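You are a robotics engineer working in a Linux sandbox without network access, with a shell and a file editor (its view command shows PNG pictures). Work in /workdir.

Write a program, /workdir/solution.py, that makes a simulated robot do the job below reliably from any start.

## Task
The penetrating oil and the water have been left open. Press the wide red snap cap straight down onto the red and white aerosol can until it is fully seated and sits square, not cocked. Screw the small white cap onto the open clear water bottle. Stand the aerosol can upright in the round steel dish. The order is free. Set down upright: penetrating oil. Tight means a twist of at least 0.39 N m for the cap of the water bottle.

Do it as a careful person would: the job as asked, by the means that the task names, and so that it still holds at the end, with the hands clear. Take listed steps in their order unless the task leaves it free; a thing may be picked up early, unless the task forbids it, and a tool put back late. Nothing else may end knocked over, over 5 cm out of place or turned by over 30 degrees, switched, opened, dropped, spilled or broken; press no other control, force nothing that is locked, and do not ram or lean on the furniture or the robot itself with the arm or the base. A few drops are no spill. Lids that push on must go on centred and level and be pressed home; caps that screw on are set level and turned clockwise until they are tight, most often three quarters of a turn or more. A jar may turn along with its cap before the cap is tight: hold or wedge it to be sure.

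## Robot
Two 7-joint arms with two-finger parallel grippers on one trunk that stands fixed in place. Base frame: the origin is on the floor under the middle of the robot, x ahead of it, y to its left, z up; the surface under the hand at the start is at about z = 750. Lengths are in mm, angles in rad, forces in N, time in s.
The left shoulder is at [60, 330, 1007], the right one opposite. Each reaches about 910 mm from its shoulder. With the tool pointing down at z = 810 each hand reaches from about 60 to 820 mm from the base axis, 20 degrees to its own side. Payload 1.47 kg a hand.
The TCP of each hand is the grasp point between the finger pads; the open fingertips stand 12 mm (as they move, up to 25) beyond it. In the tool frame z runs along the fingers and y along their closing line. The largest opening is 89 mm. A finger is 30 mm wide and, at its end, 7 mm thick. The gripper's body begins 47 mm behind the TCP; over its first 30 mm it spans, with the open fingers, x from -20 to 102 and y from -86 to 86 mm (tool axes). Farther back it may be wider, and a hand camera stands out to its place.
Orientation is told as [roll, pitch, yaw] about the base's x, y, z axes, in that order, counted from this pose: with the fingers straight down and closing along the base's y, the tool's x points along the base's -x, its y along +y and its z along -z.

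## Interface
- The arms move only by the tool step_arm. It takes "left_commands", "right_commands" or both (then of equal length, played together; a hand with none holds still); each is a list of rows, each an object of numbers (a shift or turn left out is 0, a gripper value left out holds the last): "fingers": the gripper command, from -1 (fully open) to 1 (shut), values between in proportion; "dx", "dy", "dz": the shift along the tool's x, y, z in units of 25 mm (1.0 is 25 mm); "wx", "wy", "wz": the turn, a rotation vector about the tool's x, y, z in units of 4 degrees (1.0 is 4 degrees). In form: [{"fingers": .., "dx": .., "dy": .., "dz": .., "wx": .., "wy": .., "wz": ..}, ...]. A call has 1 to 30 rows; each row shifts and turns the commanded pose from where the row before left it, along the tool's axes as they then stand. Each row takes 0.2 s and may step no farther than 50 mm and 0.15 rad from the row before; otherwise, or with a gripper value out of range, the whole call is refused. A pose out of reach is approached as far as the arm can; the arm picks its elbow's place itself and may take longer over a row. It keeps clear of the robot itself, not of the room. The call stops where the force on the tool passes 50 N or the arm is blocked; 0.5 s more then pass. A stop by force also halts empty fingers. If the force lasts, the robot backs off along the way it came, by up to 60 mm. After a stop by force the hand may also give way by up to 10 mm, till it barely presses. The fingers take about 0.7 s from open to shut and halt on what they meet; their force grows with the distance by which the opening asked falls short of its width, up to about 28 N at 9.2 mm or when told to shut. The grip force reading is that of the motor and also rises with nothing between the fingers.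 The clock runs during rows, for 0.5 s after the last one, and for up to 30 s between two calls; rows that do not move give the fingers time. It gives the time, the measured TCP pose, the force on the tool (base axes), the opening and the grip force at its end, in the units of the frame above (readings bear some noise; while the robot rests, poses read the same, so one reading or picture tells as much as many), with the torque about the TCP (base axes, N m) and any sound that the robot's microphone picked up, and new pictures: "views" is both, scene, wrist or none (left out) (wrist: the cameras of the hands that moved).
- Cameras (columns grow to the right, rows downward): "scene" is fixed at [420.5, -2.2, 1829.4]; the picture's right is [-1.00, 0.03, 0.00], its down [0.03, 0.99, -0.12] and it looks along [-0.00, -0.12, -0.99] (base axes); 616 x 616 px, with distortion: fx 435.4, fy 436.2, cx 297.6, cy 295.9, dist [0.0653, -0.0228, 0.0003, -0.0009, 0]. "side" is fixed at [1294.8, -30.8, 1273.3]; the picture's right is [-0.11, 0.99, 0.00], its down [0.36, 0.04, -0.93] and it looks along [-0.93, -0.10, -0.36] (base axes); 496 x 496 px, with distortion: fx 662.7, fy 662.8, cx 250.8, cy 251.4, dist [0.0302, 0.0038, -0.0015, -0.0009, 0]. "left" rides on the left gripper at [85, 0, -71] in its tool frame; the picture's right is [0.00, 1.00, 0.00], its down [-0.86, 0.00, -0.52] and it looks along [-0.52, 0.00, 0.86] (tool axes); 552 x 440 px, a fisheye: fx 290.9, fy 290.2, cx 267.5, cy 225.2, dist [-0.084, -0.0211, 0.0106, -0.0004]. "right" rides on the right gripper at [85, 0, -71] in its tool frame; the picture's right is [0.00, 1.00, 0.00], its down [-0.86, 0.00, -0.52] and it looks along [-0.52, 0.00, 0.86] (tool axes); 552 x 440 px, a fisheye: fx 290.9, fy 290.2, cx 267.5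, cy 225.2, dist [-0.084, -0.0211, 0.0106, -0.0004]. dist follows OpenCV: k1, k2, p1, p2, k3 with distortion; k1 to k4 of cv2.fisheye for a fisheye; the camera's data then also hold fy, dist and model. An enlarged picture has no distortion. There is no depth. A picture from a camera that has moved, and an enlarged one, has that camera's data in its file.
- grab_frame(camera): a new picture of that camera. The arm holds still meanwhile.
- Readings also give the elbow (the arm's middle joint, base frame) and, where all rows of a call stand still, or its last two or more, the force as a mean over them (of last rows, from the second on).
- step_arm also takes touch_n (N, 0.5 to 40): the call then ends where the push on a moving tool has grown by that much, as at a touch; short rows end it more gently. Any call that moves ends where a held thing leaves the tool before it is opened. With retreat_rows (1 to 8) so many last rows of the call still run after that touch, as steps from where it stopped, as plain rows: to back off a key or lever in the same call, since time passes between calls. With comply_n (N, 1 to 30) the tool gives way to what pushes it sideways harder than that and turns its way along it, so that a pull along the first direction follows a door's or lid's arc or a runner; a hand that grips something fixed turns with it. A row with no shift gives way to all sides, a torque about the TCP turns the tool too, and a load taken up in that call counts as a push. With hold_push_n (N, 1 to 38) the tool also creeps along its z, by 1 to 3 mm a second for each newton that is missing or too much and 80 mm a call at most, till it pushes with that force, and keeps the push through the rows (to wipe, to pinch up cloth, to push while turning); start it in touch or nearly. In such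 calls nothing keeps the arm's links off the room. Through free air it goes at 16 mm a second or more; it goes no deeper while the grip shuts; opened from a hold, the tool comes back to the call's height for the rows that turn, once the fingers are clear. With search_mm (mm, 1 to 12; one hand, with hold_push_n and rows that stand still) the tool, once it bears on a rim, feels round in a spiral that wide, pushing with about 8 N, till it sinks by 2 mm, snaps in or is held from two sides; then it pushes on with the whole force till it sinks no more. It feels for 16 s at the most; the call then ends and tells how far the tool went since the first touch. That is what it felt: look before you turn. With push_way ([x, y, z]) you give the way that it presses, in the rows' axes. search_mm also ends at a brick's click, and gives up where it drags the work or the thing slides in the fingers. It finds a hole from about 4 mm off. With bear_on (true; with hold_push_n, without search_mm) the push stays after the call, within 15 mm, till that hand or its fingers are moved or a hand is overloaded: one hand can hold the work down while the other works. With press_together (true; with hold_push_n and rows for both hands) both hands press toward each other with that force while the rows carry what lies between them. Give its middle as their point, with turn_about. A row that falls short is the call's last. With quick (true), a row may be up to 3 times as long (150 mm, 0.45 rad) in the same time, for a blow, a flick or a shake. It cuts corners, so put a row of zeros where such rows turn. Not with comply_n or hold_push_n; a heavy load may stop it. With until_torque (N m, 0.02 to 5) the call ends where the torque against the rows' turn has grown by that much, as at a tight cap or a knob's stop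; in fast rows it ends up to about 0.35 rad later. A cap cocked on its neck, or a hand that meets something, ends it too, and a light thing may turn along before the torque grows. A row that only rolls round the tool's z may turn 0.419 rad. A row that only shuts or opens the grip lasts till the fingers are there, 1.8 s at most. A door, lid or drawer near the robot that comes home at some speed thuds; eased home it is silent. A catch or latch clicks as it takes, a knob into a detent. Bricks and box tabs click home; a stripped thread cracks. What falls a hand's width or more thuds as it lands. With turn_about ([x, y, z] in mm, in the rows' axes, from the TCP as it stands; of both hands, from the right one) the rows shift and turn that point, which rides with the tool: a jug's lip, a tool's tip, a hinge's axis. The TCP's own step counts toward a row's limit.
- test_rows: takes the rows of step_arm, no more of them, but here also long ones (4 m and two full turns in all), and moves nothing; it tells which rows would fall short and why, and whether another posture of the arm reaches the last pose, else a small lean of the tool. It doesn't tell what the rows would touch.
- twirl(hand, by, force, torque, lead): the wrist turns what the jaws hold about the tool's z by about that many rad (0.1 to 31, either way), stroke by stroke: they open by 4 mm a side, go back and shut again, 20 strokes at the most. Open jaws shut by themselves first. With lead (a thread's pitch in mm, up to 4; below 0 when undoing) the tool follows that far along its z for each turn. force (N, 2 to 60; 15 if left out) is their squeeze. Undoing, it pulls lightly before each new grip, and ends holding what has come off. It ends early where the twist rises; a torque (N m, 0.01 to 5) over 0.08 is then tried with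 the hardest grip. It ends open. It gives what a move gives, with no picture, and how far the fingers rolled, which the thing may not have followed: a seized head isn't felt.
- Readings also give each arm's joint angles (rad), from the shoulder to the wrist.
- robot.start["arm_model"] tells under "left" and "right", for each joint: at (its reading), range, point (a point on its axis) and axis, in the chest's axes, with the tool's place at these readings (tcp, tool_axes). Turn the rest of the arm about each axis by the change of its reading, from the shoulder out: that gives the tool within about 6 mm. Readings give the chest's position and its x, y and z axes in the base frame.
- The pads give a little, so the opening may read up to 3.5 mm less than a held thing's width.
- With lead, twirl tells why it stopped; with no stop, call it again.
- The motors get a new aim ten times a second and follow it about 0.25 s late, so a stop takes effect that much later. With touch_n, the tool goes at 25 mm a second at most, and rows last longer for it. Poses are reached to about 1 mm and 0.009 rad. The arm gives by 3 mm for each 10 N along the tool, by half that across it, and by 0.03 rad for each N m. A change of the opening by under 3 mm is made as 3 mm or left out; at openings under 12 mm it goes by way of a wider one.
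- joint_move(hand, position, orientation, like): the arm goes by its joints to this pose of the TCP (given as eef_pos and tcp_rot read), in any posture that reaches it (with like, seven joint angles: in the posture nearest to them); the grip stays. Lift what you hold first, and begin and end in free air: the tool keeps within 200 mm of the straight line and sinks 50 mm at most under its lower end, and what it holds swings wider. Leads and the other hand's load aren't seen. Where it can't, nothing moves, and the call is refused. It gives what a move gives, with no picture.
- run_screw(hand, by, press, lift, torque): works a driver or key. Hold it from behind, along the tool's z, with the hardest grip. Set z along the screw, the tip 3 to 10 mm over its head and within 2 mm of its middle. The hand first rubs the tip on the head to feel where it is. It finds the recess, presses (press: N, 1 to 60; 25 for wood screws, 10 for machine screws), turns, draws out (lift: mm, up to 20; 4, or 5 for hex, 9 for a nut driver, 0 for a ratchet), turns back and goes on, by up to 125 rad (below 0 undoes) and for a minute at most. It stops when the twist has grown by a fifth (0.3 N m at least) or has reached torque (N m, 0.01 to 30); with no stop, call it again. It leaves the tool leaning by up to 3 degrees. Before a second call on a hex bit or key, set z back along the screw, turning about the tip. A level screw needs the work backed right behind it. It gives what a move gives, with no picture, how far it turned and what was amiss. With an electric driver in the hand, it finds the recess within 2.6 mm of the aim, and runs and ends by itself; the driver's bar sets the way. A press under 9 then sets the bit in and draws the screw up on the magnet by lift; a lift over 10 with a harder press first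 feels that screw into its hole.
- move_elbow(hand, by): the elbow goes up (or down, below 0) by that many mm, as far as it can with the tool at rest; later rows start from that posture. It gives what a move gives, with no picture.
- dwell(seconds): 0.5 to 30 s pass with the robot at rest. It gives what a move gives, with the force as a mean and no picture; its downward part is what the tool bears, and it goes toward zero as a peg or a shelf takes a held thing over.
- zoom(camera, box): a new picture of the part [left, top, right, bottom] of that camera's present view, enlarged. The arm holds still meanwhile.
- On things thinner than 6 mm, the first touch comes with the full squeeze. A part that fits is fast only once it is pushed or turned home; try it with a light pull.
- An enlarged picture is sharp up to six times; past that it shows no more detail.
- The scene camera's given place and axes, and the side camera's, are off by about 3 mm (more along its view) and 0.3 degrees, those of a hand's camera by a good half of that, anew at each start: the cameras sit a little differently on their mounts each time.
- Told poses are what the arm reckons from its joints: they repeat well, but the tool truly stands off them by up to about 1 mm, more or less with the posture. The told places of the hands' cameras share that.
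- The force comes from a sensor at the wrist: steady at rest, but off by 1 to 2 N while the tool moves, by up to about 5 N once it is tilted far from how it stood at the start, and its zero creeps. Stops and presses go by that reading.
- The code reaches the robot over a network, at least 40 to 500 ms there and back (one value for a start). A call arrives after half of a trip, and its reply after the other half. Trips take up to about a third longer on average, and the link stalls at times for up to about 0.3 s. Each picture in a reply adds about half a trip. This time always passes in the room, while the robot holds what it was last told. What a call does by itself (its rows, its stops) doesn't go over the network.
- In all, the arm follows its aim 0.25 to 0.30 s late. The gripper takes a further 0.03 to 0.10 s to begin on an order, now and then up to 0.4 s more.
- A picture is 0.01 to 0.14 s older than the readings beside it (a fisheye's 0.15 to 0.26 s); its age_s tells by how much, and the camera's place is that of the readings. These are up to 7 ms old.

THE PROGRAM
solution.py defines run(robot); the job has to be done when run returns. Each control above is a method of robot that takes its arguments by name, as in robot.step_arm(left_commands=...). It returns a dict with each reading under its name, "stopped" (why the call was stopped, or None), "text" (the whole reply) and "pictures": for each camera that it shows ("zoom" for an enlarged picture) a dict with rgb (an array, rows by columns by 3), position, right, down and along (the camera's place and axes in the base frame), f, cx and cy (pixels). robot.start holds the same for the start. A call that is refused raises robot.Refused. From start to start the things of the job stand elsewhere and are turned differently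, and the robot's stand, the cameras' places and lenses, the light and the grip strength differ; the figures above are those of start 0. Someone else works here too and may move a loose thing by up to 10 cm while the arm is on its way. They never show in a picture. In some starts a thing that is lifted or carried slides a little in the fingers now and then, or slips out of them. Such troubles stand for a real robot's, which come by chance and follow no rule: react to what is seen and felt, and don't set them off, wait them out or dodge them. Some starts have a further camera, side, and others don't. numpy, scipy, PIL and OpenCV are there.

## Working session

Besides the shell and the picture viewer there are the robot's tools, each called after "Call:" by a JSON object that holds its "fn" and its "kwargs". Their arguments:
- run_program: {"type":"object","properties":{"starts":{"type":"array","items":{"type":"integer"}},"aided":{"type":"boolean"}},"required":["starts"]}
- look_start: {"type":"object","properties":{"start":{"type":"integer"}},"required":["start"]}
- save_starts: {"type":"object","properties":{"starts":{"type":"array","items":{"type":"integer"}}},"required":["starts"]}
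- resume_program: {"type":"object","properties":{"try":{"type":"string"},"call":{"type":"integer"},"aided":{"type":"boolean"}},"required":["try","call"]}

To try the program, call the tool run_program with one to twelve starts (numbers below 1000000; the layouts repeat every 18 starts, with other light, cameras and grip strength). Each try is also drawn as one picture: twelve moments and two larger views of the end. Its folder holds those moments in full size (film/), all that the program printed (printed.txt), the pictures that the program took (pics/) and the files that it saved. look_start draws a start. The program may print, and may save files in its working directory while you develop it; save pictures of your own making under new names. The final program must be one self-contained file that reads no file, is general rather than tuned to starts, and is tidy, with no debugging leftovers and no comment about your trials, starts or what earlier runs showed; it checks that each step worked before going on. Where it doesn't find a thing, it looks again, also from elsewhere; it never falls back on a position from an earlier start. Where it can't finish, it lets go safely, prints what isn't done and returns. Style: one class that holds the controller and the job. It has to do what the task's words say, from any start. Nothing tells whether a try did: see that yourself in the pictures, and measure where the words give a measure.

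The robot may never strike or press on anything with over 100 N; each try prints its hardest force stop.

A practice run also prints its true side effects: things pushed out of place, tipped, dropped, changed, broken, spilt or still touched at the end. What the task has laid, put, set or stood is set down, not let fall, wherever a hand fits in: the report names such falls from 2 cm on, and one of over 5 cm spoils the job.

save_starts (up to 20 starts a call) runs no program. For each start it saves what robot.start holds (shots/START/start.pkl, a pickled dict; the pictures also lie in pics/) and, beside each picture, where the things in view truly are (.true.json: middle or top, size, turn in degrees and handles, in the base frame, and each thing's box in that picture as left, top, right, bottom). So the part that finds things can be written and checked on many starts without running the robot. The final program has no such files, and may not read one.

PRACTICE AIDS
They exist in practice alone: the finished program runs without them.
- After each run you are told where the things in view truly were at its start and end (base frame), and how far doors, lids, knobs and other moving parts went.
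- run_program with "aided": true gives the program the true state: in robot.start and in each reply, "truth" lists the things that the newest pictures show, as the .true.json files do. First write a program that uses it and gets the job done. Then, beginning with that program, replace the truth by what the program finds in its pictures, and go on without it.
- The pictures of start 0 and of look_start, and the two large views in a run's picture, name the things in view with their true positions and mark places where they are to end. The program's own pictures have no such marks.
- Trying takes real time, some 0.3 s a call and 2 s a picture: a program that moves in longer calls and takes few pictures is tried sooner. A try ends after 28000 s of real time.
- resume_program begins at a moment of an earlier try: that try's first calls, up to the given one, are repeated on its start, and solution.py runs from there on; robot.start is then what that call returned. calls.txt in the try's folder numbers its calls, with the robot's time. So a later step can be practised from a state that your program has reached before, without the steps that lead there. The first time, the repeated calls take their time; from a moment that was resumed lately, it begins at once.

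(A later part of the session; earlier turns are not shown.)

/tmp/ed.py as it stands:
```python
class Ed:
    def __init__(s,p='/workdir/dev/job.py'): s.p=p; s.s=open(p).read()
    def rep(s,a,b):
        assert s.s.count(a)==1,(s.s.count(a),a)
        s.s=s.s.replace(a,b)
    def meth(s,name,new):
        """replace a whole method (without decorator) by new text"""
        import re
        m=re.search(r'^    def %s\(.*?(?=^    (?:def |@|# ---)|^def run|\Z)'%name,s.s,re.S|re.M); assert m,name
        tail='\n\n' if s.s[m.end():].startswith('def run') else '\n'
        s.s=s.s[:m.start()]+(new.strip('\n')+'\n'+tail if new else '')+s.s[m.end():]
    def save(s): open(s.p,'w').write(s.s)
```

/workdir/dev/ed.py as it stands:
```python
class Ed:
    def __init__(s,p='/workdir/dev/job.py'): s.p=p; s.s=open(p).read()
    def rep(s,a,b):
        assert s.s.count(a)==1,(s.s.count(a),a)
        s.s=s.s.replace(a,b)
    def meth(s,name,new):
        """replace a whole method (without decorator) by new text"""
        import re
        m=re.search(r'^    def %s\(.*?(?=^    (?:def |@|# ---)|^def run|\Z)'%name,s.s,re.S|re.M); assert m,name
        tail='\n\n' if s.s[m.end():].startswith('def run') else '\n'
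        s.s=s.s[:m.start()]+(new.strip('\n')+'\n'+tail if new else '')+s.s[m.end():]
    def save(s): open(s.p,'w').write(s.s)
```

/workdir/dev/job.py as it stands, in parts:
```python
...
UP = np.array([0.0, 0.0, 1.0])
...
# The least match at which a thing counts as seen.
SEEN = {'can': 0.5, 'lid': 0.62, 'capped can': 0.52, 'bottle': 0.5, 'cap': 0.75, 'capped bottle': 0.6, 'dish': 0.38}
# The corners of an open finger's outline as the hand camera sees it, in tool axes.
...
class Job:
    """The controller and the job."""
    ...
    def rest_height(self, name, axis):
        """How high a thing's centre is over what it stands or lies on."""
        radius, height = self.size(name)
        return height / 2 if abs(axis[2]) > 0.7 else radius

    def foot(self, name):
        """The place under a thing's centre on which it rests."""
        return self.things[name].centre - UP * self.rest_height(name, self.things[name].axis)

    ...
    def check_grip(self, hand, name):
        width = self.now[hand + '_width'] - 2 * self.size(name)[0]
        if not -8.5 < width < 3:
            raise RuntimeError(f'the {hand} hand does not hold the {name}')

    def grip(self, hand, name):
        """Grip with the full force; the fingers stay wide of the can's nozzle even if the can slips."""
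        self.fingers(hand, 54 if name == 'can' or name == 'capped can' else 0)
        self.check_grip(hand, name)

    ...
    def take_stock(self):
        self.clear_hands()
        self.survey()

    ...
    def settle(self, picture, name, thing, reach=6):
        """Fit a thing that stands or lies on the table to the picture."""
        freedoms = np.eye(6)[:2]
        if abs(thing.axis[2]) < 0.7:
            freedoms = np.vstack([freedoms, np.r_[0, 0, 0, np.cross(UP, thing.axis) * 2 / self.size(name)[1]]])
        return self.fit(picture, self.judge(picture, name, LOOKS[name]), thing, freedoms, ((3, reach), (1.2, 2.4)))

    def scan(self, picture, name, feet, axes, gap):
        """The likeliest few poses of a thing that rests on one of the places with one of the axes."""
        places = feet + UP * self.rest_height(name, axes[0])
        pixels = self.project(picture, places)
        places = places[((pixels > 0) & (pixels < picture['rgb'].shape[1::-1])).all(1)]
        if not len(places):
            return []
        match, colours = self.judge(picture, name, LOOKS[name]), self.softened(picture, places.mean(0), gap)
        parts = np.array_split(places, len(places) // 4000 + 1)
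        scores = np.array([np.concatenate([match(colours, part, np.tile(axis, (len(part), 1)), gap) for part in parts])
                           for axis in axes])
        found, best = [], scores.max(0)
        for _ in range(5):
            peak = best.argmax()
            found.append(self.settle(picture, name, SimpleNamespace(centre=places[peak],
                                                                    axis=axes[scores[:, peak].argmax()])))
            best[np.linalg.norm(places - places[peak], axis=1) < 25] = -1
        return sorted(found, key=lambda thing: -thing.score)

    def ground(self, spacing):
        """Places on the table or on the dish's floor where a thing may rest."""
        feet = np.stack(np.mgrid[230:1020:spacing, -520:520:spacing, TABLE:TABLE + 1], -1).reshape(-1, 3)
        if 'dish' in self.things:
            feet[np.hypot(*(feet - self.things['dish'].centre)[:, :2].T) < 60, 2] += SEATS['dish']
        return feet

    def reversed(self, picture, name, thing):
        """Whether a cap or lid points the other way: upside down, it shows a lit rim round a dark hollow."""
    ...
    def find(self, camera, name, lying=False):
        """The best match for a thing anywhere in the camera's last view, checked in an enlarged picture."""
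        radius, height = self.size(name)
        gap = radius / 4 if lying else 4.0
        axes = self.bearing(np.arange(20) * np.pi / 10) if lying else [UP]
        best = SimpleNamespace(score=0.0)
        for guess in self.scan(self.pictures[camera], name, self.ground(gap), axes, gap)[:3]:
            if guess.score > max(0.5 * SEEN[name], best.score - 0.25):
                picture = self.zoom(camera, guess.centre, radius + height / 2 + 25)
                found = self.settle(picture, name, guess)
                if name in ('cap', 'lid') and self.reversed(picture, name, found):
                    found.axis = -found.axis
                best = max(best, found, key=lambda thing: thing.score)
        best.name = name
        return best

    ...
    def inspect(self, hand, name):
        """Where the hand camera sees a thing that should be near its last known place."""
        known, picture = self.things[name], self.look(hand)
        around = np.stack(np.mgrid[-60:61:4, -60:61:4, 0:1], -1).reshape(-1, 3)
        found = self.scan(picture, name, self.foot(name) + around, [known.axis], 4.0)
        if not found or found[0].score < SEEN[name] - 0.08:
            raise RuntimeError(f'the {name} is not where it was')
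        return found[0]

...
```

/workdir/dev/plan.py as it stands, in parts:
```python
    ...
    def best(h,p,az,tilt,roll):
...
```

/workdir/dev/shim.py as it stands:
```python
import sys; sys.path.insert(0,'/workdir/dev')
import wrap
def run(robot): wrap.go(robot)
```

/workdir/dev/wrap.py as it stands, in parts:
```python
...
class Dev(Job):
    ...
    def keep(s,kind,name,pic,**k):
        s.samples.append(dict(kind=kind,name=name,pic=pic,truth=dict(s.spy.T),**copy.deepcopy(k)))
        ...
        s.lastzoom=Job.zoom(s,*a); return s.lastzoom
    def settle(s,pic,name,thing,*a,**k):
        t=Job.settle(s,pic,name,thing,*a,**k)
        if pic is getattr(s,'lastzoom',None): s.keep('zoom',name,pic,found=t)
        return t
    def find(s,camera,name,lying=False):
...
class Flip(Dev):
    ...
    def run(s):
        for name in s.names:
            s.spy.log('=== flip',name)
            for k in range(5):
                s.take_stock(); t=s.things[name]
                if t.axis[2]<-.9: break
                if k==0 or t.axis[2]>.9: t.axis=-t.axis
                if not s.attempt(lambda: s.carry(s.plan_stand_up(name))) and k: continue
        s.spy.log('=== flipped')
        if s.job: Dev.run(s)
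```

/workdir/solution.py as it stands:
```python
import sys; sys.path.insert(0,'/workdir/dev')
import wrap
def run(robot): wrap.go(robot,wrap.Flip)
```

View /workdir/pics/m.png

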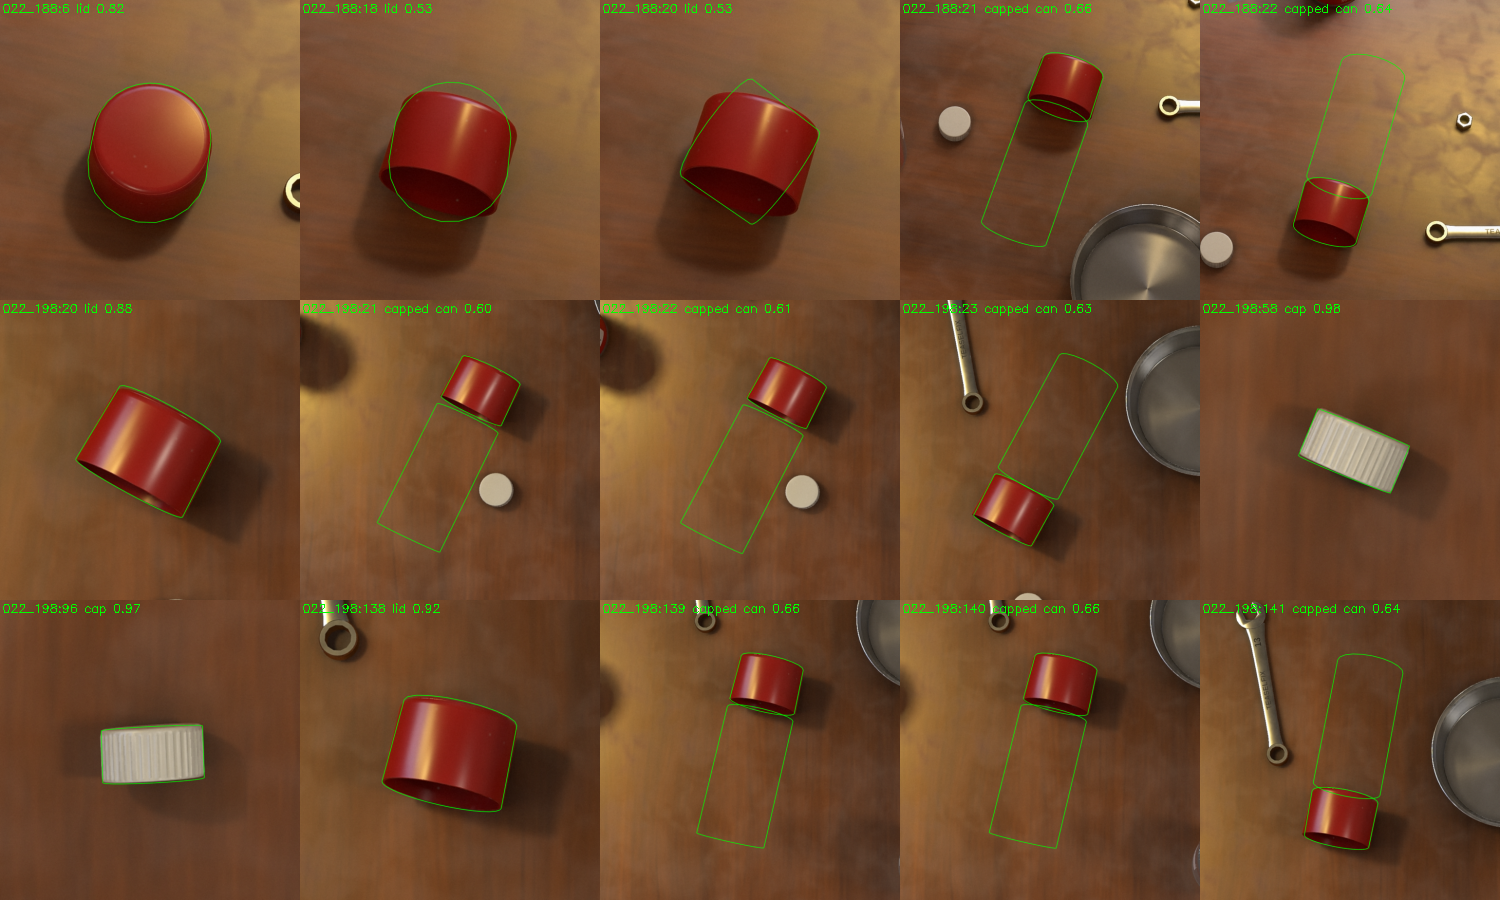

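```bash
cd /workdir/dev; cat > /tmp/e.py <<'E'
import sys; sys.path.insert(0,'/workdir/dev')
from ed import Ed
e=Ed()
e.rep("'lid': 0.62, 'capped can': 0.52,","'lid': 0.66, 'capped can': 0.51,")
e.rep("found[0].score < SEEN[name] - 0.08","found[0].score < 0.8 * SEEN[name]")
e.rep('''        if not -8.5 < width < 3:''','''        if not (-8.5 if name.endswith('can') else -13) < width < 3:''')
e.rep("54 if name == 'can' or name == 'capped can' else 0","54 if name.endswith('can') else 0")
e.rep('''    def scan(self, picture, name, feet, axes, gap):''','''    def scan(self, picture, name, feet, axes, gap, count):''')
e.rep('''        for _ in range(5):
            peak = best.argmax()''','''        for _ in range(count):
            peak = best.argmax()''')
e.rep('''    def ground(self, spacing):''','''    def around(self, name, thing, reach):
        """Places within a reach of where a thing rests."""
        grid = np.stack(np.mgrid[-reach:reach + 1:4, -reach:reach + 1:4, 0:1], -1).reshape(-1, 3)
        return thing.centre - UP * self.rest_height(name, thing.axis) + grid

    def ground(self, spacing):''')
e.rep("self.ground(gap), axes, gap)[:3]","self.ground(gap), axes, gap, 5)[:3]")
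e.rep("found = self.settle(picture, name, guess)\n","found = self.scan(picture, name, self.around(name, guess, 8), axes, 3.0, 1)[0]\n")
e.rep('''        around = np.stack(np.mgrid[-60:61:4, -60:61:4, 0:1], -1).reshape(-1, 3)
        found = self.scan(picture, name, self.foot(name) + around, [known.axis], 4.0)
''','''        found = self.scan(picture, name, self.around(name, known, 60), [known.axis], 4.0, 3)
''')
e.save()
e=Ed('/workdir/dev/wrap.py')
e.rep('''    def settle(s,pic,name,thing,*a,**k):
        t=Job.settle(s,pic,name,thing,*a,**k)
        if pic is getattr(s,'lastzoom',None): s.keep('zoom',name,pic,found=t)
''','''    def scan(s,pic,name,*a,**k):
        t=Job.scan(s,pic,name,*a,**k)
        if pic is getattr(s,'lastzoom',None) and t and t[0].score>job.SEEN[name]-.1: s.keep('zoom',name,pic,found=t[0])
''')
e.rep("s.take_stock(); t=s.things[name]\n","s.take_stock(); t=s.things.get(name)\n                if not t: break\n")
e.save()
E
python3 /tmp/e.py; sed -i 's/\[UP\],4)/[UP],4,5)/' tvis.py; grep -n "def find" -A22 job.py
```

```text
1108:    def find(self, camera, name, lying=False):
1109-        """The best match for a thing anywhere in the camera's last view, checked in an enlarged picture."""
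1110-        radius, height = self.size(name)
1111-        gap = radius / 4 if lying else 4.0
1112-        axes = self.bearing(np.arange(20) * np.pi / 10) if lying else [UP]
1113-        best = SimpleNamespace(score=0.0)
1114-        for guess in self.scan(self.pictures[camera], name, self.ground(gap), axes, gap, 5)[:3]:
1115-            if guess.score > max(0.5 * SEEN[name], best.score - 0.25):
1116-                picture = self.zoom(camera, guess.centre, radius + height / 2 + 25)
1117-                found = self.scan(picture, name, self.around(name, guess, 8), axes, 3.0, 1)[0]
1118-                if name in ('cap', 'lid') and self.reversed(picture, name, found):
1119-                    found.axis = -found.axis
1120-                best = max(best, found, key=lambda thing: thing.score)
1121-        best.name = name
1122-        return best
1123-
1124-    def spot(self, camera, *names):
1125-        """Note the one of these things that the camera's last view shows best; tell whether it shows any."""
1126-        found = [self.find(camera, name) for name in names]
1127-        if max(thing.score - SEEN[thing.name] for thing in found) < 0.12:
1128-            found += [self.find(camera, name, lying=True) for name in names if name in TUMBLES]
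1129-        best = max(found, key=lambda thing: thing.score - SEEN[thing.name])
1130-        if best.score > SEEN[best.name]:
```

```bash
cd /workdir/dev; cat > /tmp/e.py <<'E'
import sys; sys.path.insert(0,'/workdir/dev')
from ed import Ed
e=Ed()
e.rep('''                found = self.scan(picture, name, self.around(name, guess, 8), axes, 3.0, 1)[0]
                if name in ('cap', 'lid') and self.reversed(picture, name, found):
                    found.axis = -found.axis
                best = max(best, found, key=lambda thing: thing.score)
''','''                for found in self.scan(picture, name, self.around(name, guess, 8), axes, 3.0, 1):
                    if name in ('cap', 'lid') and self.reversed(picture, name, found):
                        found.axis = -found.axis
                    best = max(best, found, key=lambda thing: thing.score)
''')
e.save()
E
python3 /tmp/e.py; cp shim.py ../solution.py
```

```text
(no output)
```

Call:
{"fn": "run_program", "kwargs": {"starts": [218,219,220,222,224,225,226,228,229,230,231,232], "aided": true}}

```text
start 218: the program ran to its end; ended at 311 s after 197 calls; force stops 0; side effects: none; picture: runs/023_start218/film.png
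truly, at the start (base frame, mm): penetrating oil can middle [758.0, -50.0, 831.0], turned -77.0 degrees; bottle of water middle [532.0, 188.0, 844.0], turned -23.0 degrees; nipple dish top [470.0, -75.0, 764.0], turned 20.0 degrees; steel parts dish middle [470.0, -75.0, 771.0], turned 20.0 degrees
truly, at the end (base frame, mm): penetrating oil can middle [471.0, -73.0, 845.0], turned -61.0 degrees; bottle of water middle [532.0, 190.0, 844.0], turned -22.0 degrees; nipple dish top [470.0, -75.0, 764.0], turned 20.0 degrees; cap of the water bottle middle [532.0, 190.0, 934.0], turned 5.0 degrees
truly, parts that move: spoke 5 anticlockwise of the valve hole turns from 0 (shut) to 25 (open) degrees: 0 at the start, 0 to 0 on the way, 0 at the end; spoke 3 anticlockwise of the valve hole turns from 0 (shut) to 25 (open) degrees: -0 at the start, -0 to -0 on the way, -0 at the end; spoke 4 anticlockwise of the valve hole turns from 0 (shut) to 25 (open) degrees: -0 at the start, -0 to -0 on the way, -0 at the end; spoke 6 anticlockwise of the valve hole turns from 0 (shut) to 25 (open) degrees: -0 at the start, -0 to -0 on the way, -0 at the end; spoke 2 anticlockwise of the valve hole turns from 0 (shut) to 25 (open) degrees: -0 at the start, -0 to -0 on the way, -0 at the end; spoke 7 anticlockwise of the valve hole turns from 0 (shut) to 25 (open) degrees: 0 at the start, 0 to 0 on the way, 0 at the end; spoke 8 anticlockwise of the valve hole turns from 0 (shut) to 25 (open) degrees: 0 at the start, 0 to 0 on the way, 0 at the end; spoke 9 anticlockwise of the valve hole turns from 0 (shut) to 25 (open) degrees: 0 at the start, 0 to 0 on the way, 0 at the end

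start 219: the program ran to its end; ended at 339 s after 209 calls; force stops 0; side effects: none; picture: runs/023_start219/film.png
truly, at the start (base frame, mm): penetrating oil can middle [809.0, -124.0, 831.0], turned -120.0 degrees; bottle of water middle [284.0, 55.0, 844.0], turned 173.0 degrees; nipple dish top [370.0, -229.0, 764.0], turned -8.0 degrees; steel parts dish middle [370.0, -229.0, 771.0], turned -8.0 degrees; lid middle [520.0, -140.0, 773.0], turned -90.0 degrees; cap of the water bottle middle [460.0, -20.0, 758.0], turned -90.0 degrees; spanner middle [535.0, -300.0, 754.0], turned -78.0 degrees; spoke 6 anticlockwise of the valve hole middle [656.0, 309.0, 867.0], turned to -0.0 degrees (shut 0.0, open 25.0); spoke 8 anticlockwise of the valve hole middle [669.0, 299.0, 868.0], turned to 0.0 degrees (shut 0.0, open 25.0); spoke 4 anticlockwise of the valve hole middle [628.0, 367.0, 867.0], turned to -0.0 degrees (shut 0.0, open 25.0)
truly, at the end (base frame, mm): penetrating oil can middle [372.0, -229.0, 845.0], turned -132.0 degrees; bottle of water middle [284.0, 56.0, 844.0], turned 171.0 degrees; nipple dish top [370.0, -229.0, 764.0], turned -8.0 degrees; lid middle [372.0, -229.0, 917.0], turned -46.0 degrees; kitchen scale tare button middle [544.0, -575.0, 769.0], slid to -0.0 (shut 0.0, open 2.0); spoke 2 anticlockwise of the valve hole middle [627.0, 383.0, 862.0], turned to -0.0 degrees (shut 0.0, open 25.0); spoke 4 anticlockwise of the valve hole middle [628.0, 367.0, 867.0], turned to -0.0 degrees (shut 0.0, open 25.0)
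truly, parts that move: spoke 6 anticlockwise of the valve hole turns from 0 (shut) to 25 (open) degrees: -0 at the start, -0 to -0 on the way, -0 at the end; spoke 8 anticlockwise of the valve hole turns from 0 (shut) to 25 (open) degrees: 0 at the start, 0 to 0 on the way, 0 at the end; spoke 4 anticlockwise of the valve hole turns from 0 (shut) to 25 (open) degrees: -0 at the start, -0 to -0 on the way, -0 at the end; spoke 2 anticlockwise of the valve hole turns from 0 (shut) to 25 (open) degrees: -0 at the start, -0 to -0 on the way, -0 at the end; spoke 5 anticlockwise of the valve hole turns from 0 (shut) to 25 (open) degrees: 0 at the start, 0 to 0 on the way, 0 at the end; spoke 3 anticlockwise of the valve hole turns from 0 (shut) to 25 (open) degrees: -0 at the start, -0 to -0 on the way, -0 at the end; spoke 7 anticlockwise of the valve hole turns from 0 (shut) to 25 (open) degrees: 0 at the start, 0 to 0 on the way, 0 at the end; spoke 9 anticlockwise of the valve hole turns from 0 (shut) to 25 (open) degrees: 0 at the start, 0 to 0 on the way, 0 at the end

start 220: the program ran to its end; ended at 294 s after 212 calls; force stops 0; side effects: none; picture: runs/023_start220/film.png
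truly, at the start (base frame, mm): penetrating oil can middle [589.0, -41.0, 831.0], turned -105.0 degrees; bottle of water middle [471.0, 49.0, 844.0], turned -47.0 degrees; nipple dish top [506.0, -216.0, 764.0], turned 109.0 degrees; steel parts dish middle [506.0, -216.0, 771.0], turned 109.0 degrees
truly, at the end (base frame, mm): penetrating oil can middle [507.0, -214.0, 845.0], turned -110.0 degrees; bottle of water middle [471.0, 50.0, 844.0], turned -48.0 degrees; nipple dish top [506.0, -216.0, 764.0], turned 109.0 degrees; lid middle [507.0, -214.0, 917.0], turned -113.0 degrees
truly, parts that move: kitchen scale tare button slides from 0 (shut) to 2 (open) mm: -0 at the start, -0 to -0 on the way, -0 at the end; spoke 6 anticlockwise of the valve hole turns from 0 (shut) to 25 (open) degrees: -0 at the start, -0 to -0 on the way, -0 at the end; spoke 8 anticlockwise of the valve hole turns from 0 (shut) to 25 (open) degrees: 0 at the start, 0 to 0 on the way, 0 at the end; spoke 27 anticlockwise of the valve hole turns from 0 (shut) to 25 (open) degrees: -0 at the start, -0 to -0 on the way, -0 at the end; wheel axle turns from 0 (shut) to 360 (open) degrees: 0 at the start, 0 to 0 on the way, 0 at the end; spoke 9 anticlockwise of the valve hole turns from 0 (shut) to 25 (open) degrees: 0 at the start, 0 to 0 on the way, 0 at the end; spoke 10 anticlockwise of the valve hole turns from 0 (shut) to 25 (open) degrees: 0 at the start, 0 to 0 on the way, 0 at the end; spoke 11 anticlockwise of the valve hole turns from 0 (shut) to 25 (open) degrees: 0 at the start, 0 to 0 on the way, 0 at the end
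[13] no way is open for the next step
[81] no way is open for the next step

start 222: the program ran to its end; ended at 455 s after 294 calls; force stops 0; side effects: none; picture: runs/023_start222/film.png
truly, at the start (base frame, mm): penetrating oil can middle [883.0, -157.0, 831.0], turned 155.0 degrees; bottle of water middle [532.0, 182.0, 844.0], turned 103.0 degrees; nipple dish top [428.0, 42.0, 764.0], turned -80.0 degrees; steel parts dish middle [428.0, 42.0, 771.0], turned -80.0 degrees; lid middle [670.0, -90.0, 773.0], turned -90.0 degrees; cap of the water bottle middle [610.0, 30.0, 758.0], turned -90.0 degrees
truly, at the end (base frame, mm): penetrating oil can middle [431.0, 41.0, 845.0], turned 175.0 degrees; bottle of water middle [532.0, 181.0, 844.0], turned 101.0 degrees; nipple dish top [428.0, 42.0, 764.0], turned -80.0 degrees
truly, parts that move: kitchen scale tare button slides from 0 (shut) to 2 (open) mm: -0 at the start, -0 to -0 on the way, -0 at the end; spoke 5 anticlockwise of the valve hole turns from 0 (shut) to 25 (open) degrees: 0 at the start, 0 to 0 on the way, 0 at the end; spoke 6 anticlockwise of the valve hole turns from 0 (shut) to 25 (open) degrees: -0 at the start, -0 to -0 on the way, -0 at the end; spoke 3 anticlockwise of the valve hole turns from 0 (shut) to 25 (open) degrees: -0 at the start, -0 to -0 on the way, -0 at the end; spoke 4 anticlockwise of the valve hole turns from 0 (shut) to 25 (open) degrees: -0 at the start, -0 to -0 on the way, -0 at the end; spoke 8 anticlockwise of the valve hole turns from 0 (shut) to 25 (open) degrees: 0 at the start, 0 to 0 on the way, 0 at the end; spoke 7 anticlockwise of the valve hole turns from 0 (shut) to 25 (open) degrees: 0 at the start, 0 to 0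 on the way, 0 at the end; spoke 2 anticlockwise of the valve hole turns from 0 (shut) to 25 (open) degrees: -0 at the start, -0 to -0 on the way, -0 at the end
[202] the lid does not go onto the can
[275] the lid does not go onto the can

start 224: the program ran to its end; ended at 353 s after 222 calls; force stops 0; side effects: none; picture: runs/023_start224/film.png
truly, at the start (base frame, mm): penetrating oil can middle [774.0, 21.0, 831.0], turned -49.0 degrees; bottle of water middle [416.0, 151.0, 844.0], turned 93.0 degrees; nipple dish top [333.0, -133.0, 764.0], turned 59.0 degrees; cap of the water bottle middle [460.0, 80.0, 758.0], turned -90.0 degrees; spoke 6 anticlockwise of the valve hole middle [656.0, 409.0, 867.0], turned to -0.0 degrees (shut 0.0, open 25.0); spoke 8 anticlockwise of the valve hole middle [669.0, 399.0, 868.0], turned to 0.0 degrees (shut 0.0, open 25.0); spoke 7 anticlockwise of the valve hole middle [665.0, 392.0, 842.0], turned to 0.0 degrees (shut 0.0, open 25.0); spoke 5 anticlockwise of the valve hole middle [624.0, 442.0, 842.0], turned to 0.0 degrees (shut 0.0, open 25.0); spoke 4 anticlockwise of the valve hole middle [628.0, 467.0, 867.0], turned to -0.0 degrees (shut 0.0, open 25.0); spoke 3 anticlockwise of the valve hole middle [621.0, 458.0, 842.0], turned to -0.0 degrees (shut 0.0, open 25.0); spoke 9 anticlockwise of the valve hole middle [678.0, 384.0, 836.0], turned to 0.0 degrees (shut 0.0, open 25.0); spoke 2 anticlockwise of the valve hole middle [627.0, 483.0, 862.0], turned to -0.0 degrees (shut 0.0, open 25.0); steel parts dish middle [333.0, -133.0, 771.0], turned 59.0 degrees; lid middle [520.0, -40.0, 773.0], turned -90.0 degrees; spoke 10 anticlockwise of the valve hole middle [728.0, 383.0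, 850.0], turned to 0.0 degrees (shut 0.0, open 25.0); spoke 12 anticlockwise of the valve hole middle [744.0, 386.0, 848.0], turned to 0.0 degrees (shut 0.0, open 25.0)
truly, at the end (base frame, mm): penetrating oil can middle [334.0, -134.0, 845.0], turned -79.0 degrees; bottle of water middle [416.0, 151.0, 844.0], turned 92.0 degrees; nipple dish top [333.0, -133.0, 764.0], turned 59.0 degrees; spoke 4 anticlockwise of the valve hole middle [628.0, 467.0, 867.0], turned to -0.0 degrees (shut 0.0, open 25.0); spoke 2 anticlockwise of the valve hole middle [627.0, 483.0, 862.0], turned to -0.0 degrees (shut 0.0, open 25.0); spoke 3 anticlockwise of the valve hole middle [621.0, 458.0, 842.0], turned to -0.0 degrees (shut 0.0, open 25.0); cap of the water bottle middle [416.0, 151.0, 934.0], turned 20.0 degrees; spoke 5 anticlockwise of the valve hole middle [624.0, 442.0, 842.0], turned to 0.0 degrees (shut 0.0, open 25.0); kitchen scale tare button middle [544.0, -475.0, 769.0], slid to -0.0 (shut 0.0, open 2.0); lid middle [334.0, -134.0, 917.0], turned -128.0 degrees; spoke 1 anticlockwise of the valve hole middle [633.0, 519.0, 825.0], turned to -0.0 degrees (shut 0.0, open 25.0)
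truly, parts that move: spoke 6 anticlockwise of the valve hole turns from 0 (shut) to 25 (open) degrees: -0 at the start, -0 to -0 on the way, -0 at the end; spoke 8 anticlockwise of the valve hole turns from 0 (shut) to 25 (open) degrees: 0 at the start, 0 to 0 on the way, 0 at the end; spoke 7 anticlockwise of the valve hole turns from 0 (shut) to 25 (open) degrees: 0 at the start, 0 to 0 on the way, 0 at the end; spoke 5 anticlockwise of the valve hole turns from 0 (shut) to 25 (open) degrees: 0 at the start, 0 to 0 on the way, 0 at the end; spoke 4 anticlockwise of the valve hole turns from 0 (shut) to 25 (open) degrees: -0 at the start, -0 to -0 on the way, -0 at the end; spoke 3 anticlockwise of the valve hole turns from 0 (shut) to 25 (open) degrees: -0 at the start, -0 to -0 on the way, -0 at the end; spoke 9 anticlockwise of the valve hole turns from 0 (shut) to 25 (open) degrees: 0 at the start, 0 to 0 on the way, 0 at the end; spoke 2 anticlockwise of the valve hole turns from 0 (shut) to 25 (open) degrees: -0 at the start, -0 to -0 on the way, -0 at the end

start 225: the program ran to its end; ended at 1569 s after 1130 calls; force stops 0; side effects: none; picture: runs/023_start225/film.png
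truly, at the start (base frame, mm): penetrating oil can middle [737.0, -120.0, 831.0], turned -124.0 degrees; bottle of water middle [423.0, 86.0, 844.0], turned -169.0 degrees; nipple dish top [442.0, -209.0, 764.0], turned -77.0 degrees; cap of the water bottle middle [560.0, 30.0, 758.0], turned -90.0 degrees; steel parts dish middle [442.0, -209.0, 771.0], turned -77.0 degrees; lid middle [620.0, -90.0, 773.0], turned -90.0 degrees; spoke nipple middle [694.0, 326.0, 878.0], turned 31.0 degrees; spoke nipple middle [675.0, 356.0, 878.0], turned 32.0 degrees
truly, at the end (base frame, mm): penetrating oil can middle [737.0, -120.0, 831.0], turned -125.0 degrees; bottle of water middle [423.0, 85.0, 844.0], turned -172.0 degrees; nipple dish top [442.0, -209.0, 764.0], turned -77.0 degrees
truly, parts that move: spoke 6 anticlockwise of the valve hole turns from 0 (shut) to 25 (open) degrees: -0 at the start, -0 to -0 on the way, -0 at the end; spoke 5 anticlockwise of the valve hole turns from 0 (shut) to 25 (open) degrees: 0 at the start, 0 to 0 on the way, 0 at the end; spoke 8 anticlockwise of the valve hole turns from 0 (shut) to 25 (open) degrees: 0 at the start, 0 to 0 on the way, 0 at the end; spoke 2 anticlockwise of the valve hole turns from 0 (shut) to 25 (open) degrees: -0 at the start, -0 to -0 on the way, -0 at the end; spoke 7 anticlockwise of the valve hole turns from 0 (shut) to 25 (open) degrees: 0 at the start, 0 to 0 on the way, 0 at the end; kitchen scale tare button slides from 0 (shut) to 2 (open) mm: -0 at the start, -0 to -0 on the way, -0 at the end; spoke 28 anticlockwise of the valve hole turns from 0 (shut) to 25 (open) degrees: -0 at the start, -0 to -0 on the way, -0 at the end; spoke 3 anticlockwise of the valve hole turns from 0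 (shut) to 25 (open) degrees: -0 at the start, -0 to -0 on the way, -0 at the end
[190] the right hand was stopped in row 6 (right hand): the held thing left the tool; the commanded pose is now the measured one
[190] the right hand does not hold the lid
[418] the right hand was stopped in row 3 (right hand): the arm was blocked; the commanded pose is now the measured one
[521] the can is nowhere to be seen
[613] the can is nowhere to be seen
[708] the capped can is nowhere to be seen
[806] the can is nowhere to be seen
[902] the capped can is nowhere to be seen
[994] the can is nowhere to be seen
[1087] the capped can is nowhere to be seen
[1186] the can is nowhere to be seen
[1286] the capped can is nowhere to be seen
[1382] the can is nowhere to be seen
[1476] the capped can is nowhere to be seen
[1569] Not done: the lid is not pressed home on the can
[1569] Not done: the can does not stand in the dish

start 226: the program ran to its end; ended at 1523 s after 951 calls; force stops 0; side effects: none; picture: runs/023_start226/film.png
truly, at the start (base frame, mm): penetrating oil can middle [720.0, -146.0, 831.0], turned -133.0 degrees; bottle of water middle [313.0, 194.0, 844.0], turned 143.0 degrees; nipple dish top [299.0, -78.0, 764.0], turned 32.0 degrees; spoke 6 anticlockwise of the valve hole middle [656.0, 309.0, 867.0], turned to -0.0 degrees (shut 0.0, open 25.0); spoke 8 anticlockwise of the valve hole middle [669.0, 299.0, 868.0], turned to 0.0 degrees (shut 0.0, open 25.0); spoke 4 anticlockwise of the valve hole middle [628.0, 367.0, 867.0], turned to -0.0 degrees (shut 0.0, open 25.0); spoke 5 anticlockwise of the valve hole middle [624.0, 342.0, 842.0], turned to 0.0 degrees (shut 0.0, open 25.0); spoke 3 anticlockwise of the valve hole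 middle [621.0, 358.0, 842.0], turned to -0.0 degrees (shut 0.0, open 25.0); spoke 2 anticlockwise of the valve hole middle [627.0, 383.0, 862.0], turned to -0.0 degrees (shut 0.0, open 25.0); spoke 7 anticlockwise of the valve hole middle [665.0, 292.0, 842.0], turned to 0.0 degrees (shut 0.0, open 25.0); spoke 9 anticlockwise of the valve hole middle [678.0, 284.0, 836.0], turned to 0.0 degrees (shut 0.0, open 25.0); kitchen scale tare button middle [544.0, -575.0, 769.0], slid to -0.0 (shut 0.0, open 2.0); cap of the water bottle middle [460.0, -20.0, 758.0], turned -90.0 degrees; spoke 10 anticlockwise of the valve hole middle [728.0, 283.0, 850.0], turned to 0.0 degrees (shut 0.0, open 25.0); spoke 1 anticlockwise of the valve hole middle [633.0, 419.0, 825.0], turned to -0.0 degrees (shut 0.0, open 25.0); spoke 12 anticlockwise of the valve hole middle [744.0, 286.0, 848.0], turned to 0.0 degrees (shut 0.0, open 25.0)
truly, at the end (base frame, mm): penetrating oil can middle [719.0, -145.0, 831.0], turned -133.0 degrees; bottle of water middle [312.0, 194.0, 844.0], turned 142.0 degrees; nipple dish top [299.0, -78.0, 764.0], turned 32.0 degrees; cap of the water bottle middle [312.0, 194.0, 934.0], turned 10.0 degrees; kitchen scale tare button middle [544.0, -575.0, 769.0], slid to -0.0 (shut 0.0, open 2.0); spoke 2 anticlockwise of the valve hole middle [627.0, 383.0, 862.0], turned to -0.0 degrees (shut 0.0, open 25.0); spoke 4 anticlockwise of the valve hole middle [628.0, 367.0, 867.0], turned to -0.0 degrees (shut 0.0, open 25.0)
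truly, parts that move: spoke 6 anticlockwise of the valve hole turns from 0 (shut) to 25 (open) degrees: -0 at the start, -0 to -0 on the way, -0 at the end; spoke 8 anticlockwise of the valve hole turns from 0 (shut) to 25 (open) degrees: 0 at the start, 0 to 0 on the way, 0 at the end; spoke 4 anticlockwise of the valve hole turns from 0 (shut) to 25 (open) degrees: -0 at the start, -0 to -0 on the way, -0 at the end; spoke 5 anticlockwise of the valve hole turns from 0 (shut) to 25 (open) degrees: 0 at the start, 0 to 0 on the way, 0 at the end; spoke 3 anticlockwise of the valve hole turns from 0 (shut) to 25 (open) degrees: -0 at the start, -0 to -0 on the way, -0 at the end; spoke 2 anticlockwise of the valve hole turns from 0 (shut) to 25 (open) degrees: -0 at the start, -0 to -0 on the way, -0 at the end; spoke 7 anticlockwise of the valve hole turns from 0 (shut) to 25 (open) degrees: 0 at the start, 0 to 0 on the way, 0 at the end; spoke 9 anticlockwise of the valve hole turns from 0 (shut) to 25 (open) degrees: 0 at the start, 0 to 0 on the way, 0 at the end
[249] the right hand was stopped in row 3 (right hand): the arm was blocked; the commanded pose is now the measured one
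[316] the right hand was stopped in row 3 (right hand): the arm was blocked; the commanded pose is now the measured one
[382] the right hand was stopped in row 3 (right hand): the arm was blocked; the commanded pose is now the measured one
[487] the lid is nowhere to be seen
[581] the capped can is nowhere to be seen
[673] the lid is nowhere to be seen
[794] the capped can is nowhere to be seen
[889] the lid is nowhere to be seen
[1002] the capped can is nowhere to be seen
[1093] the lid is nowhere to be seen
[1213] the capped can is nowhere to be seen
[1330] the lid is nowhere to be seen
[1426] the capped can is nowhere to be seen
[1523] Not done: the lid is not pressed home on the can
[1523] Not done: the can does not stand in the dish

start 228: the program ran to its end; ended at 1247 s after 985 calls; force stops 0; side effects: none; picture: runs/023_start228/film.png
truly, at the start (base frame, mm): penetrating oil can middle [784.0, -19.0, 831.0], turned -38.0 degrees; bottle of water middle [299.0, 122.0, 844.0], turned 178.0 degrees; nipple dish top [273.0, -110.0, 764.0], turned -124.0 degrees; spanner middle [535.0, -200.0, 754.0], turned -78.0 degrees; lid middle [520.0, -40.0, 773.0], turned -90.0 degrees; steel parts dish middle [273.0, -110.0, 771.0], turned -124.0 degrees; axle nut middle [640.0, -135.0, 754.0], turned -90.0 degrees; cap of the water bottle middle [460.0, 80.0, 758.0], turned -90.0 degrees; oily sprocket middle [675.0, -270.0, 751.0], turned -90.0 degrees; kitchen scale tare button middle [544.0, -475.0, 769.0], slid to -0.0 (shut 0.0, open 2.0); kitchen scale middle [630.0, -420.0, 759.0], turned -90.0 degrees
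truly, at the end (base frame, mm): penetrating oil can middle [783.0, -20.0, 831.0], turned -37.0 degrees; bottle of water middle [299.0, 122.0, 844.0], turned 178.0 degrees; nipple dish top [273.0, -110.0, 764.0], turned -124.0 degrees; spoke nipple middle [594.0, 376.0, 878.0], turned 31.0 degrees; spoke 4 anticlockwise of the valve hole middle [628.0, 467.0, 867.0], turned to -0.0 degrees (shut 0.0, open 25.0); spoke 2 anticlockwise of the valve hole middle [627.0, 483.0, 862.0], turned to -0.0 degrees (shut 0.0, open 25.0); spoke 3 anticlockwise of the valve hole middle [621.0, 458.0, 842.0], turned to -0.0 degrees (shut 0.0, open 25.0); spoke nipple middle [619.0, 350.0, 875.0], turned 34.0 degrees; spoke 5 anticlockwise of the valve hole middle [624.0, 442.0, 842.0], turned to 0.0 degrees (shut 0.0, open 25.0); kitchen scale tare button middle [544.0, -475.0, 769.0], slid to -0.0 (shut 0.0, open 2.0); cap of the water bottle middle [299.0, 122.0, 934.0], turned 32.0 degrees; spoke 1 anticlockwise of the valve hole middle [633.0, 519.0, 825.0], turned to -0.0 degrees (shut 0.0, open 25.0)
truly, parts that move: kitchen scale tare button slides from 0 (shut) to 2 (open) mm: -0 at the start, -0 to -0 on the way, -0 at the end; spoke 6 anticlockwise of the valve hole turns from 0 (shut) to 25 (open) degrees: -0 at the start, -0 to -0 on the way, -0 at the end; spoke 8 anticlockwise of the valve hole turns from 0 (shut) to 25 (open) degrees: 0 at the start, 0 to 0 on the way, 0 at the end; spoke 4 anticlockwise of the valve hole turns from 0 (shut) to 25 (open) degrees: -0 at the start, -0 to -0 on the way, -0 at the end; spoke 5 anticlockwise of the valve hole turns from 0 (shut) to 25 (open) degrees: 0 at the start, 0 to 0 on the way, 0 at the end; spoke 7 anticlockwise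 of the valve hole turns from 0 (shut) to 25 (open) degrees: 0 at the start, 0 to 0 on the way, 0 at the end; spoke 3 anticlockwise of the valve hole turns from 0 (shut) to 25 (open) degrees: -0 at the start, -0 to -0 on the way, -0 at the end; spoke 2 anticlockwise of the valve hole turns from 0 (shut) to 25 (open) degrees: -0 at the start, -0 to -0 on the way, -0 at the end
[193] the right hand was stopped in row 3 (right hand): the arm was blocked; the commanded pose is now the measured one
[242] the right hand was stopped in row 3 (right hand): the arm was blocked; the commanded pose is now the measured one
[339] the lid is nowhere to be seen
[426] the lid is nowhere to be seen
[510] the capped can is nowhere to be seen
[595] the lid is nowhere to be seen
[683] the capped can is nowhere to be seen
[768] the lid is nowhere to be seen
[850] the capped can is nowhere to be seen
[890] the right hand was stopped in row 3 (right hand): the arm was blocked; the commanded pose is now the measured one
[984] the capped can is nowhere to be seen
[1071] no way is open for the next step
[1164] the capped can is nowhere to be seen
[1247] Not done: the lid is not pressed home on the can
[1247] Not done: the can does not stand in the dish

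start 229: the program ran to its end; ended at 345 s after 218 calls; force stops 0; side effects: none; picture: runs/023_start229/film.png
truly, at the start (base frame, mm): penetrating oil can middle [678.0, 9.0, 831.0], turned 100.0 degrees; bottle of water middle [507.0, 304.0, 844.0], turned -168.0 degrees; nipple dish top [413.0, -32.0, 764.0], turned -67.0 degrees; steel parts dish middle [413.0, -32.0, 771.0], turned -67.0 degrees; cap of the water bottle middle [560.0, 30.0, 758.0], turned -90.0 degrees; lid middle [620.0, -90.0, 773.0], turned -90.0 degrees; spoke 6 anticlockwise of the valve hole middle [756.0, 359.0, 867.0], turned to -0.0 degrees (shut 0.0, open 25.0); spoke 5 anticlockwise of the valve hole middle [724.0, 392.0, 842.0], turned to 0.0 degrees (shut 0.0, open 25.0); spoke 4 anticlockwise of the valve hole middle [728.0, 417.0, 867.0], turned to -0.0 degrees (shut 0.0, open 25.0); spoke 3 anticlockwise of the valve hole middle [721.0, 408.0, 842.0], turned to -0.0 degrees (shut 0.0, open 25.0); spoke 8 anticlockwise of the valve hole middle [769.0, 349.0, 868.0], turned to 0.0 degrees (shut 0.0, open 25.0); spoke 2 anticlockwise of the valve hole middle [727.0, 433.0, 862.0], turned to -0.0 degrees (shut 0.0, open 25.0); spoke 7 anticlockwise of the valve hole middle [765.0, 342.0, 842.0], turned to 0.0 degrees (shut 0.0, open 25.0); spanner middle [635.0, -250.0, 754.0], turned -78.0 degrees
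truly, at the end (base frame, mm): penetrating oil can middle [414.0, -34.0, 845.0], turned 78.0 degrees; bottle of water middle [507.0, 304.0, 844.0], turned -167.0 degrees; nipple dish top [413.0, -32.0, 764.0], turned -67.0 degrees; cap of the water bottle middle [507.0, 304.0, 934.0], turned 25.0 degrees
truly, parts that move: spoke 6 anticlockwise of the valve hole turns from 0 (shut) to 25 (open) degrees: -0 at the start, -0 to -0 on the way, -0 at the end; spoke 5 anticlockwise of the valve hole turns from 0 (shut) to 25 (open) degrees: 0 at the start, 0 to 0 on the way, 0 at the end; spoke 4 anticlockwise of the valve hole turns from 0 (shut) to 25 (open) degrees: -0 at the start, -0 to -0 on the way, -0 at the end; spoke 3 anticlockwise of the valve hole turns from 0 (shut) to 25 (open) degrees: -0 at the start, -0 to -0 on the way, -0 at the end; spoke 8 anticlockwise of the valve hole turns from 0 (shut) to 25 (open) degrees: 0 at the start, 0 to 0 on the way, 0 at the end; spoke 2 anticlockwise of the valve hole turns from 0 (shut) to 25 (open) degrees: -0 at the start, -0 to -0 on the way, -0 at the end; spoke 7 anticlockwise of the valve hole turns from 0 (shut) to 25 (open) degrees: 0 at the start, 0 to 0 on the way, 0 at the end; spoke 9 anticlockwise of the valve hole turns from 0 (shut) to 25 (open) degrees: 0 at the start, 0 to 0 on the way, 0 at the end
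[178] the right hand was stopped in row 5 (right hand): the held thing left the tool; the commanded pose is now the measured one
[178] the right hand does not hold the lid

start 230: the program ran to its end; ended at 345 s after 195 calls; force stops 0; side effects: none; picture: runs/023_start230/film.png
truly, at the start (base frame, mm): penetrating oil can middle [759.0, -137.0, 831.0], turned 19.0 degrees; bottle of water middle [443.0, 68.0, 844.0], turned -131.0 degrees; nipple dish top [451.0, -120.0, 764.0], turned 79.0 degrees; steel parts dish middle [451.0, -120.0, 771.0], turned 79.0 degrees; lid middle [670.0, -140.0, 773.0], turned -90.0 degrees; cap of the water bottle middle [610.0, -20.0, 758.0], turned -90.0 degrees; spanner middle [685.0, -300.0, 754.0], turned -78.0 degrees
truly, at the end (base frame, mm): penetrating oil can middle [452.0, -119.0, 845.0], turned 23.0 degrees; bottle of water middle [443.0, 68.0, 844.0], turned -130.0 degrees; nipple dish top [451.0, -120.0, 764.0], turned 79.0 degrees
truly, parts that move: spoke 4 anticlockwise of the valve hole turns from 0 (shut) to 25 (open) degrees: -0 at the start, -0 to -0 on the way, -0 at the end; spoke 2 anticlockwise of the valve hole turns from 0 (shut) to 25 (open) degrees: -0 at the start, -0 to -0 on the way, -0 at the end; spoke 5 anticlockwise of the valve hole turns from 0 (shut) to 25 (open) degrees: 0 at the start, 0 to 0 on the way, 0 at the end; spoke 6 anticlockwise of the valve hole turns from 0 (shut) to 25 (open) degrees: -0 at the start, -0 to -0 on the way, -0 at the end; spoke 8 anticlockwise of the valve hole turns from 0 (shut) to 25 (open) degrees: 0 at the start, 0 to 0 on the way, 0 at the end; spoke 7 anticlockwise of the valve hole turns from 0 (shut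) to 25 (open) degrees: 0 at the start, 0 to 0 on the way, 0 at the end; spoke 9 anticlockwise of the valve hole turns from 0 (shut) to 25 (open) degrees: 0 at the start, 0 to 0 on the way, 0 at the end; spoke 3 anticlockwise of the valve hole turns from 0 (shut) to 25 (open) degrees: -0 at the start, -0 to -0 on the way, -0 at the end

start 231: the program ran to its end; ended at 282 s after 190 calls; force stops 0; side effects: none; picture: runs/023_start231/film.png
truly, at the start (base frame, mm): penetrating oil can middle [821.0, -111.0, 831.0], turned -150.0 degrees; bottle of water middle [267.0, 81.0, 844.0], turned 139.0 degrees; nipple dish top [336.0, -123.0, 764.0], turned 88.0 degrees; lid middle [520.0, -140.0, 773.0], turned -90.0 degrees; steel parts dish middle [336.0, -123.0, 771.0], turned 88.0 degrees; cap of the water bottle middle [460.0, -20.0, 758.0], turned -90.0 degrees; spanner middle [535.0, -300.0, 754.0], turned -78.0 degrees; spoke 6 anticlockwise of the valve hole middle [656.0, 309.0, 867.0], turned to -0.0 degrees (shut 0.0, open 25.0); spoke 8 anticlockwise of the valve hole middle [669.0, 299.0, 868.0], turned to 0.0 degrees (shut 0.0, open 25.0); axle nut middle [640.0, -235.0, 754.0], turned -90.0 degrees; spoke 5 anticlockwise of the valve hole middle [624.0, 342.0, 842.0], turned to 0.0 degrees (shut 0.0, open 25.0); spoke 4 anticlockwise of the valve hole middle [628.0, 367.0, 867.0], turned to -0.0 degrees (shut 0.0, open 25.0); spoke 7 anticlockwise of the valve hole middle [665.0, 292.0, 842.0], turned to 0.0 degrees (shut 0.0, open 25.0); spoke 3 anticlockwise of the valve hole middle [621.0, 358.0, 842.0], turned to -0.0 degrees (shut 0.0, open 25.0); spoke 9 anticlockwise of the valve hole middle [678.0, 284.0,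 836.0], turned to 0.0 degrees (shut 0.0, open 25.0); spoke 2 anticlockwise of the valve hole middle [627.0, 383.0, 862.0], turned to -0.0 degrees (shut 0.0, open 25.0)
truly, at the end (base frame, mm): penetrating oil can middle [337.0, -124.0, 845.0], turned 173.0 degrees; bottle of water middle [267.0, 81.0, 844.0], turned 138.0 degrees; nipple dish top [336.0, -123.0, 764.0], turned 88.0 degrees; kitchen scale tare button middle [544.0, -575.0, 769.0], slid to -0.0 (shut 0.0, open 2.0); spoke 2 anticlockwise of the valve hole middle [627.0, 383.0, 862.0], turned to -0.0 degrees (shut 0.0, open 25.0); spoke 4 anticlockwise of the valve hole middle [628.0, 367.0, 867.0], turned to -0.0 degrees (shut 0.0, open 25.0)
truly, parts that move: spoke 6 anticlockwise of the valve hole turns from 0 (shut) to 25 (open) degrees: -0 at the start, -0 to -0 on the way, -0 at the end; spoke 8 anticlockwise of the valve hole turns from 0 (shut) to 25 (open) degrees: 0 at the start, 0 to 0 on the way, 0 at the end; spoke 5 anticlockwise of the valve hole turns from 0 (shut) to 25 (open) degrees: 0 at the start, 0 to 0 on the way, 0 at the end; spoke 4 anticlockwise of the valve hole turns from 0 (shut) to 25 (open) degrees: -0 at the start, -0 to -0 on the way, -0 at the end; spoke 7 anticlockwise of the valve hole turns from 0 (shut) to 25 (open) degrees: 0 at the start, 0 to 0 on the way, 0 at the end; spoke 3 anticlockwise of the valve hole turns from 0 (shut) to 25 (open) degrees: -0 at the start, -0 to -0 on the way, -0 at the end; spoke 9 anticlockwise of the valve hole turns from 0 (shut) to 25 (open) degrees: 0 at the start, 0 to 0 on the way, 0 at the end; spoke 2 anticlockwise of the valve hole turns from 0 (shut) to 25 (open) degrees: -0 at the start, -0 to -0 on the way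, -0 at the end

start 232: the program ran to its end; ended at 341 s after 195 calls; force stops 0; side effects: none; picture: runs/023_start232/film.png
truly, at the start (base frame, mm): penetrating oil can middle [780.0, -83.0, 831.0], turned -30.0 degrees; bottle of water middle [537.0, 133.0, 844.0], turned -64.0 degrees; nipple dish top [472.0, -100.0, 764.0], turned 164.0 degrees; steel parts dish middle [472.0, -100.0, 771.0], turned 164.0 degrees
truly, at the end (base frame, mm): penetrating oil can middle [474.0, -98.0, 845.0], turned -64.0 degrees; bottle of water middle [539.0, 136.0, 844.0], turned -66.0 degrees; nipple dish top [472.0, -100.0, 764.0], turned 164.0 degrees
truly, parts that move: kitchen scale tare button slides from 0 (shut) to 2 (open) mm: -0 at the start, -0 to -0 on the way, -0 at the end; spoke 6 anticlockwise of the valve hole turns from 0 (shut) to 25 (open) degrees: -0 at the start, -0 to -0 on the way, -0 at the end; spoke 5 anticlockwise of the valve hole turns from 0 (shut) to 25 (open) degrees: 0 at the start, 0 to 0 on the way, 0 at the end; spoke 8 anticlockwise of the valve hole turns from 0 (shut) to 25 (open) degrees: 0 at the start, 0 to 0 on the way, 0 at the end; spoke 3 anticlockwise of the valve hole turns from 0 (shut) to 25 (open) degrees: -0 at the start, -0 to -0 on the way, -0 at the end; spoke 4 anticlockwise of the valve hole turns from 0 (shut) to 25 (open) degrees: -0 at the start, -0 to -0 on the way, -0 at the end; spoke 7 anticlockwise of the valve hole turns from 0 (shut) to 25 (open) degrees: 0 at the start, 0 to 0 on the way, 0 at the end; spoke 2 anticlockwise of the valve hole turns from 0 (shut) to 25 (open) degrees: -0 at the start, -0 to -0 on the way, -0 at the end
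```

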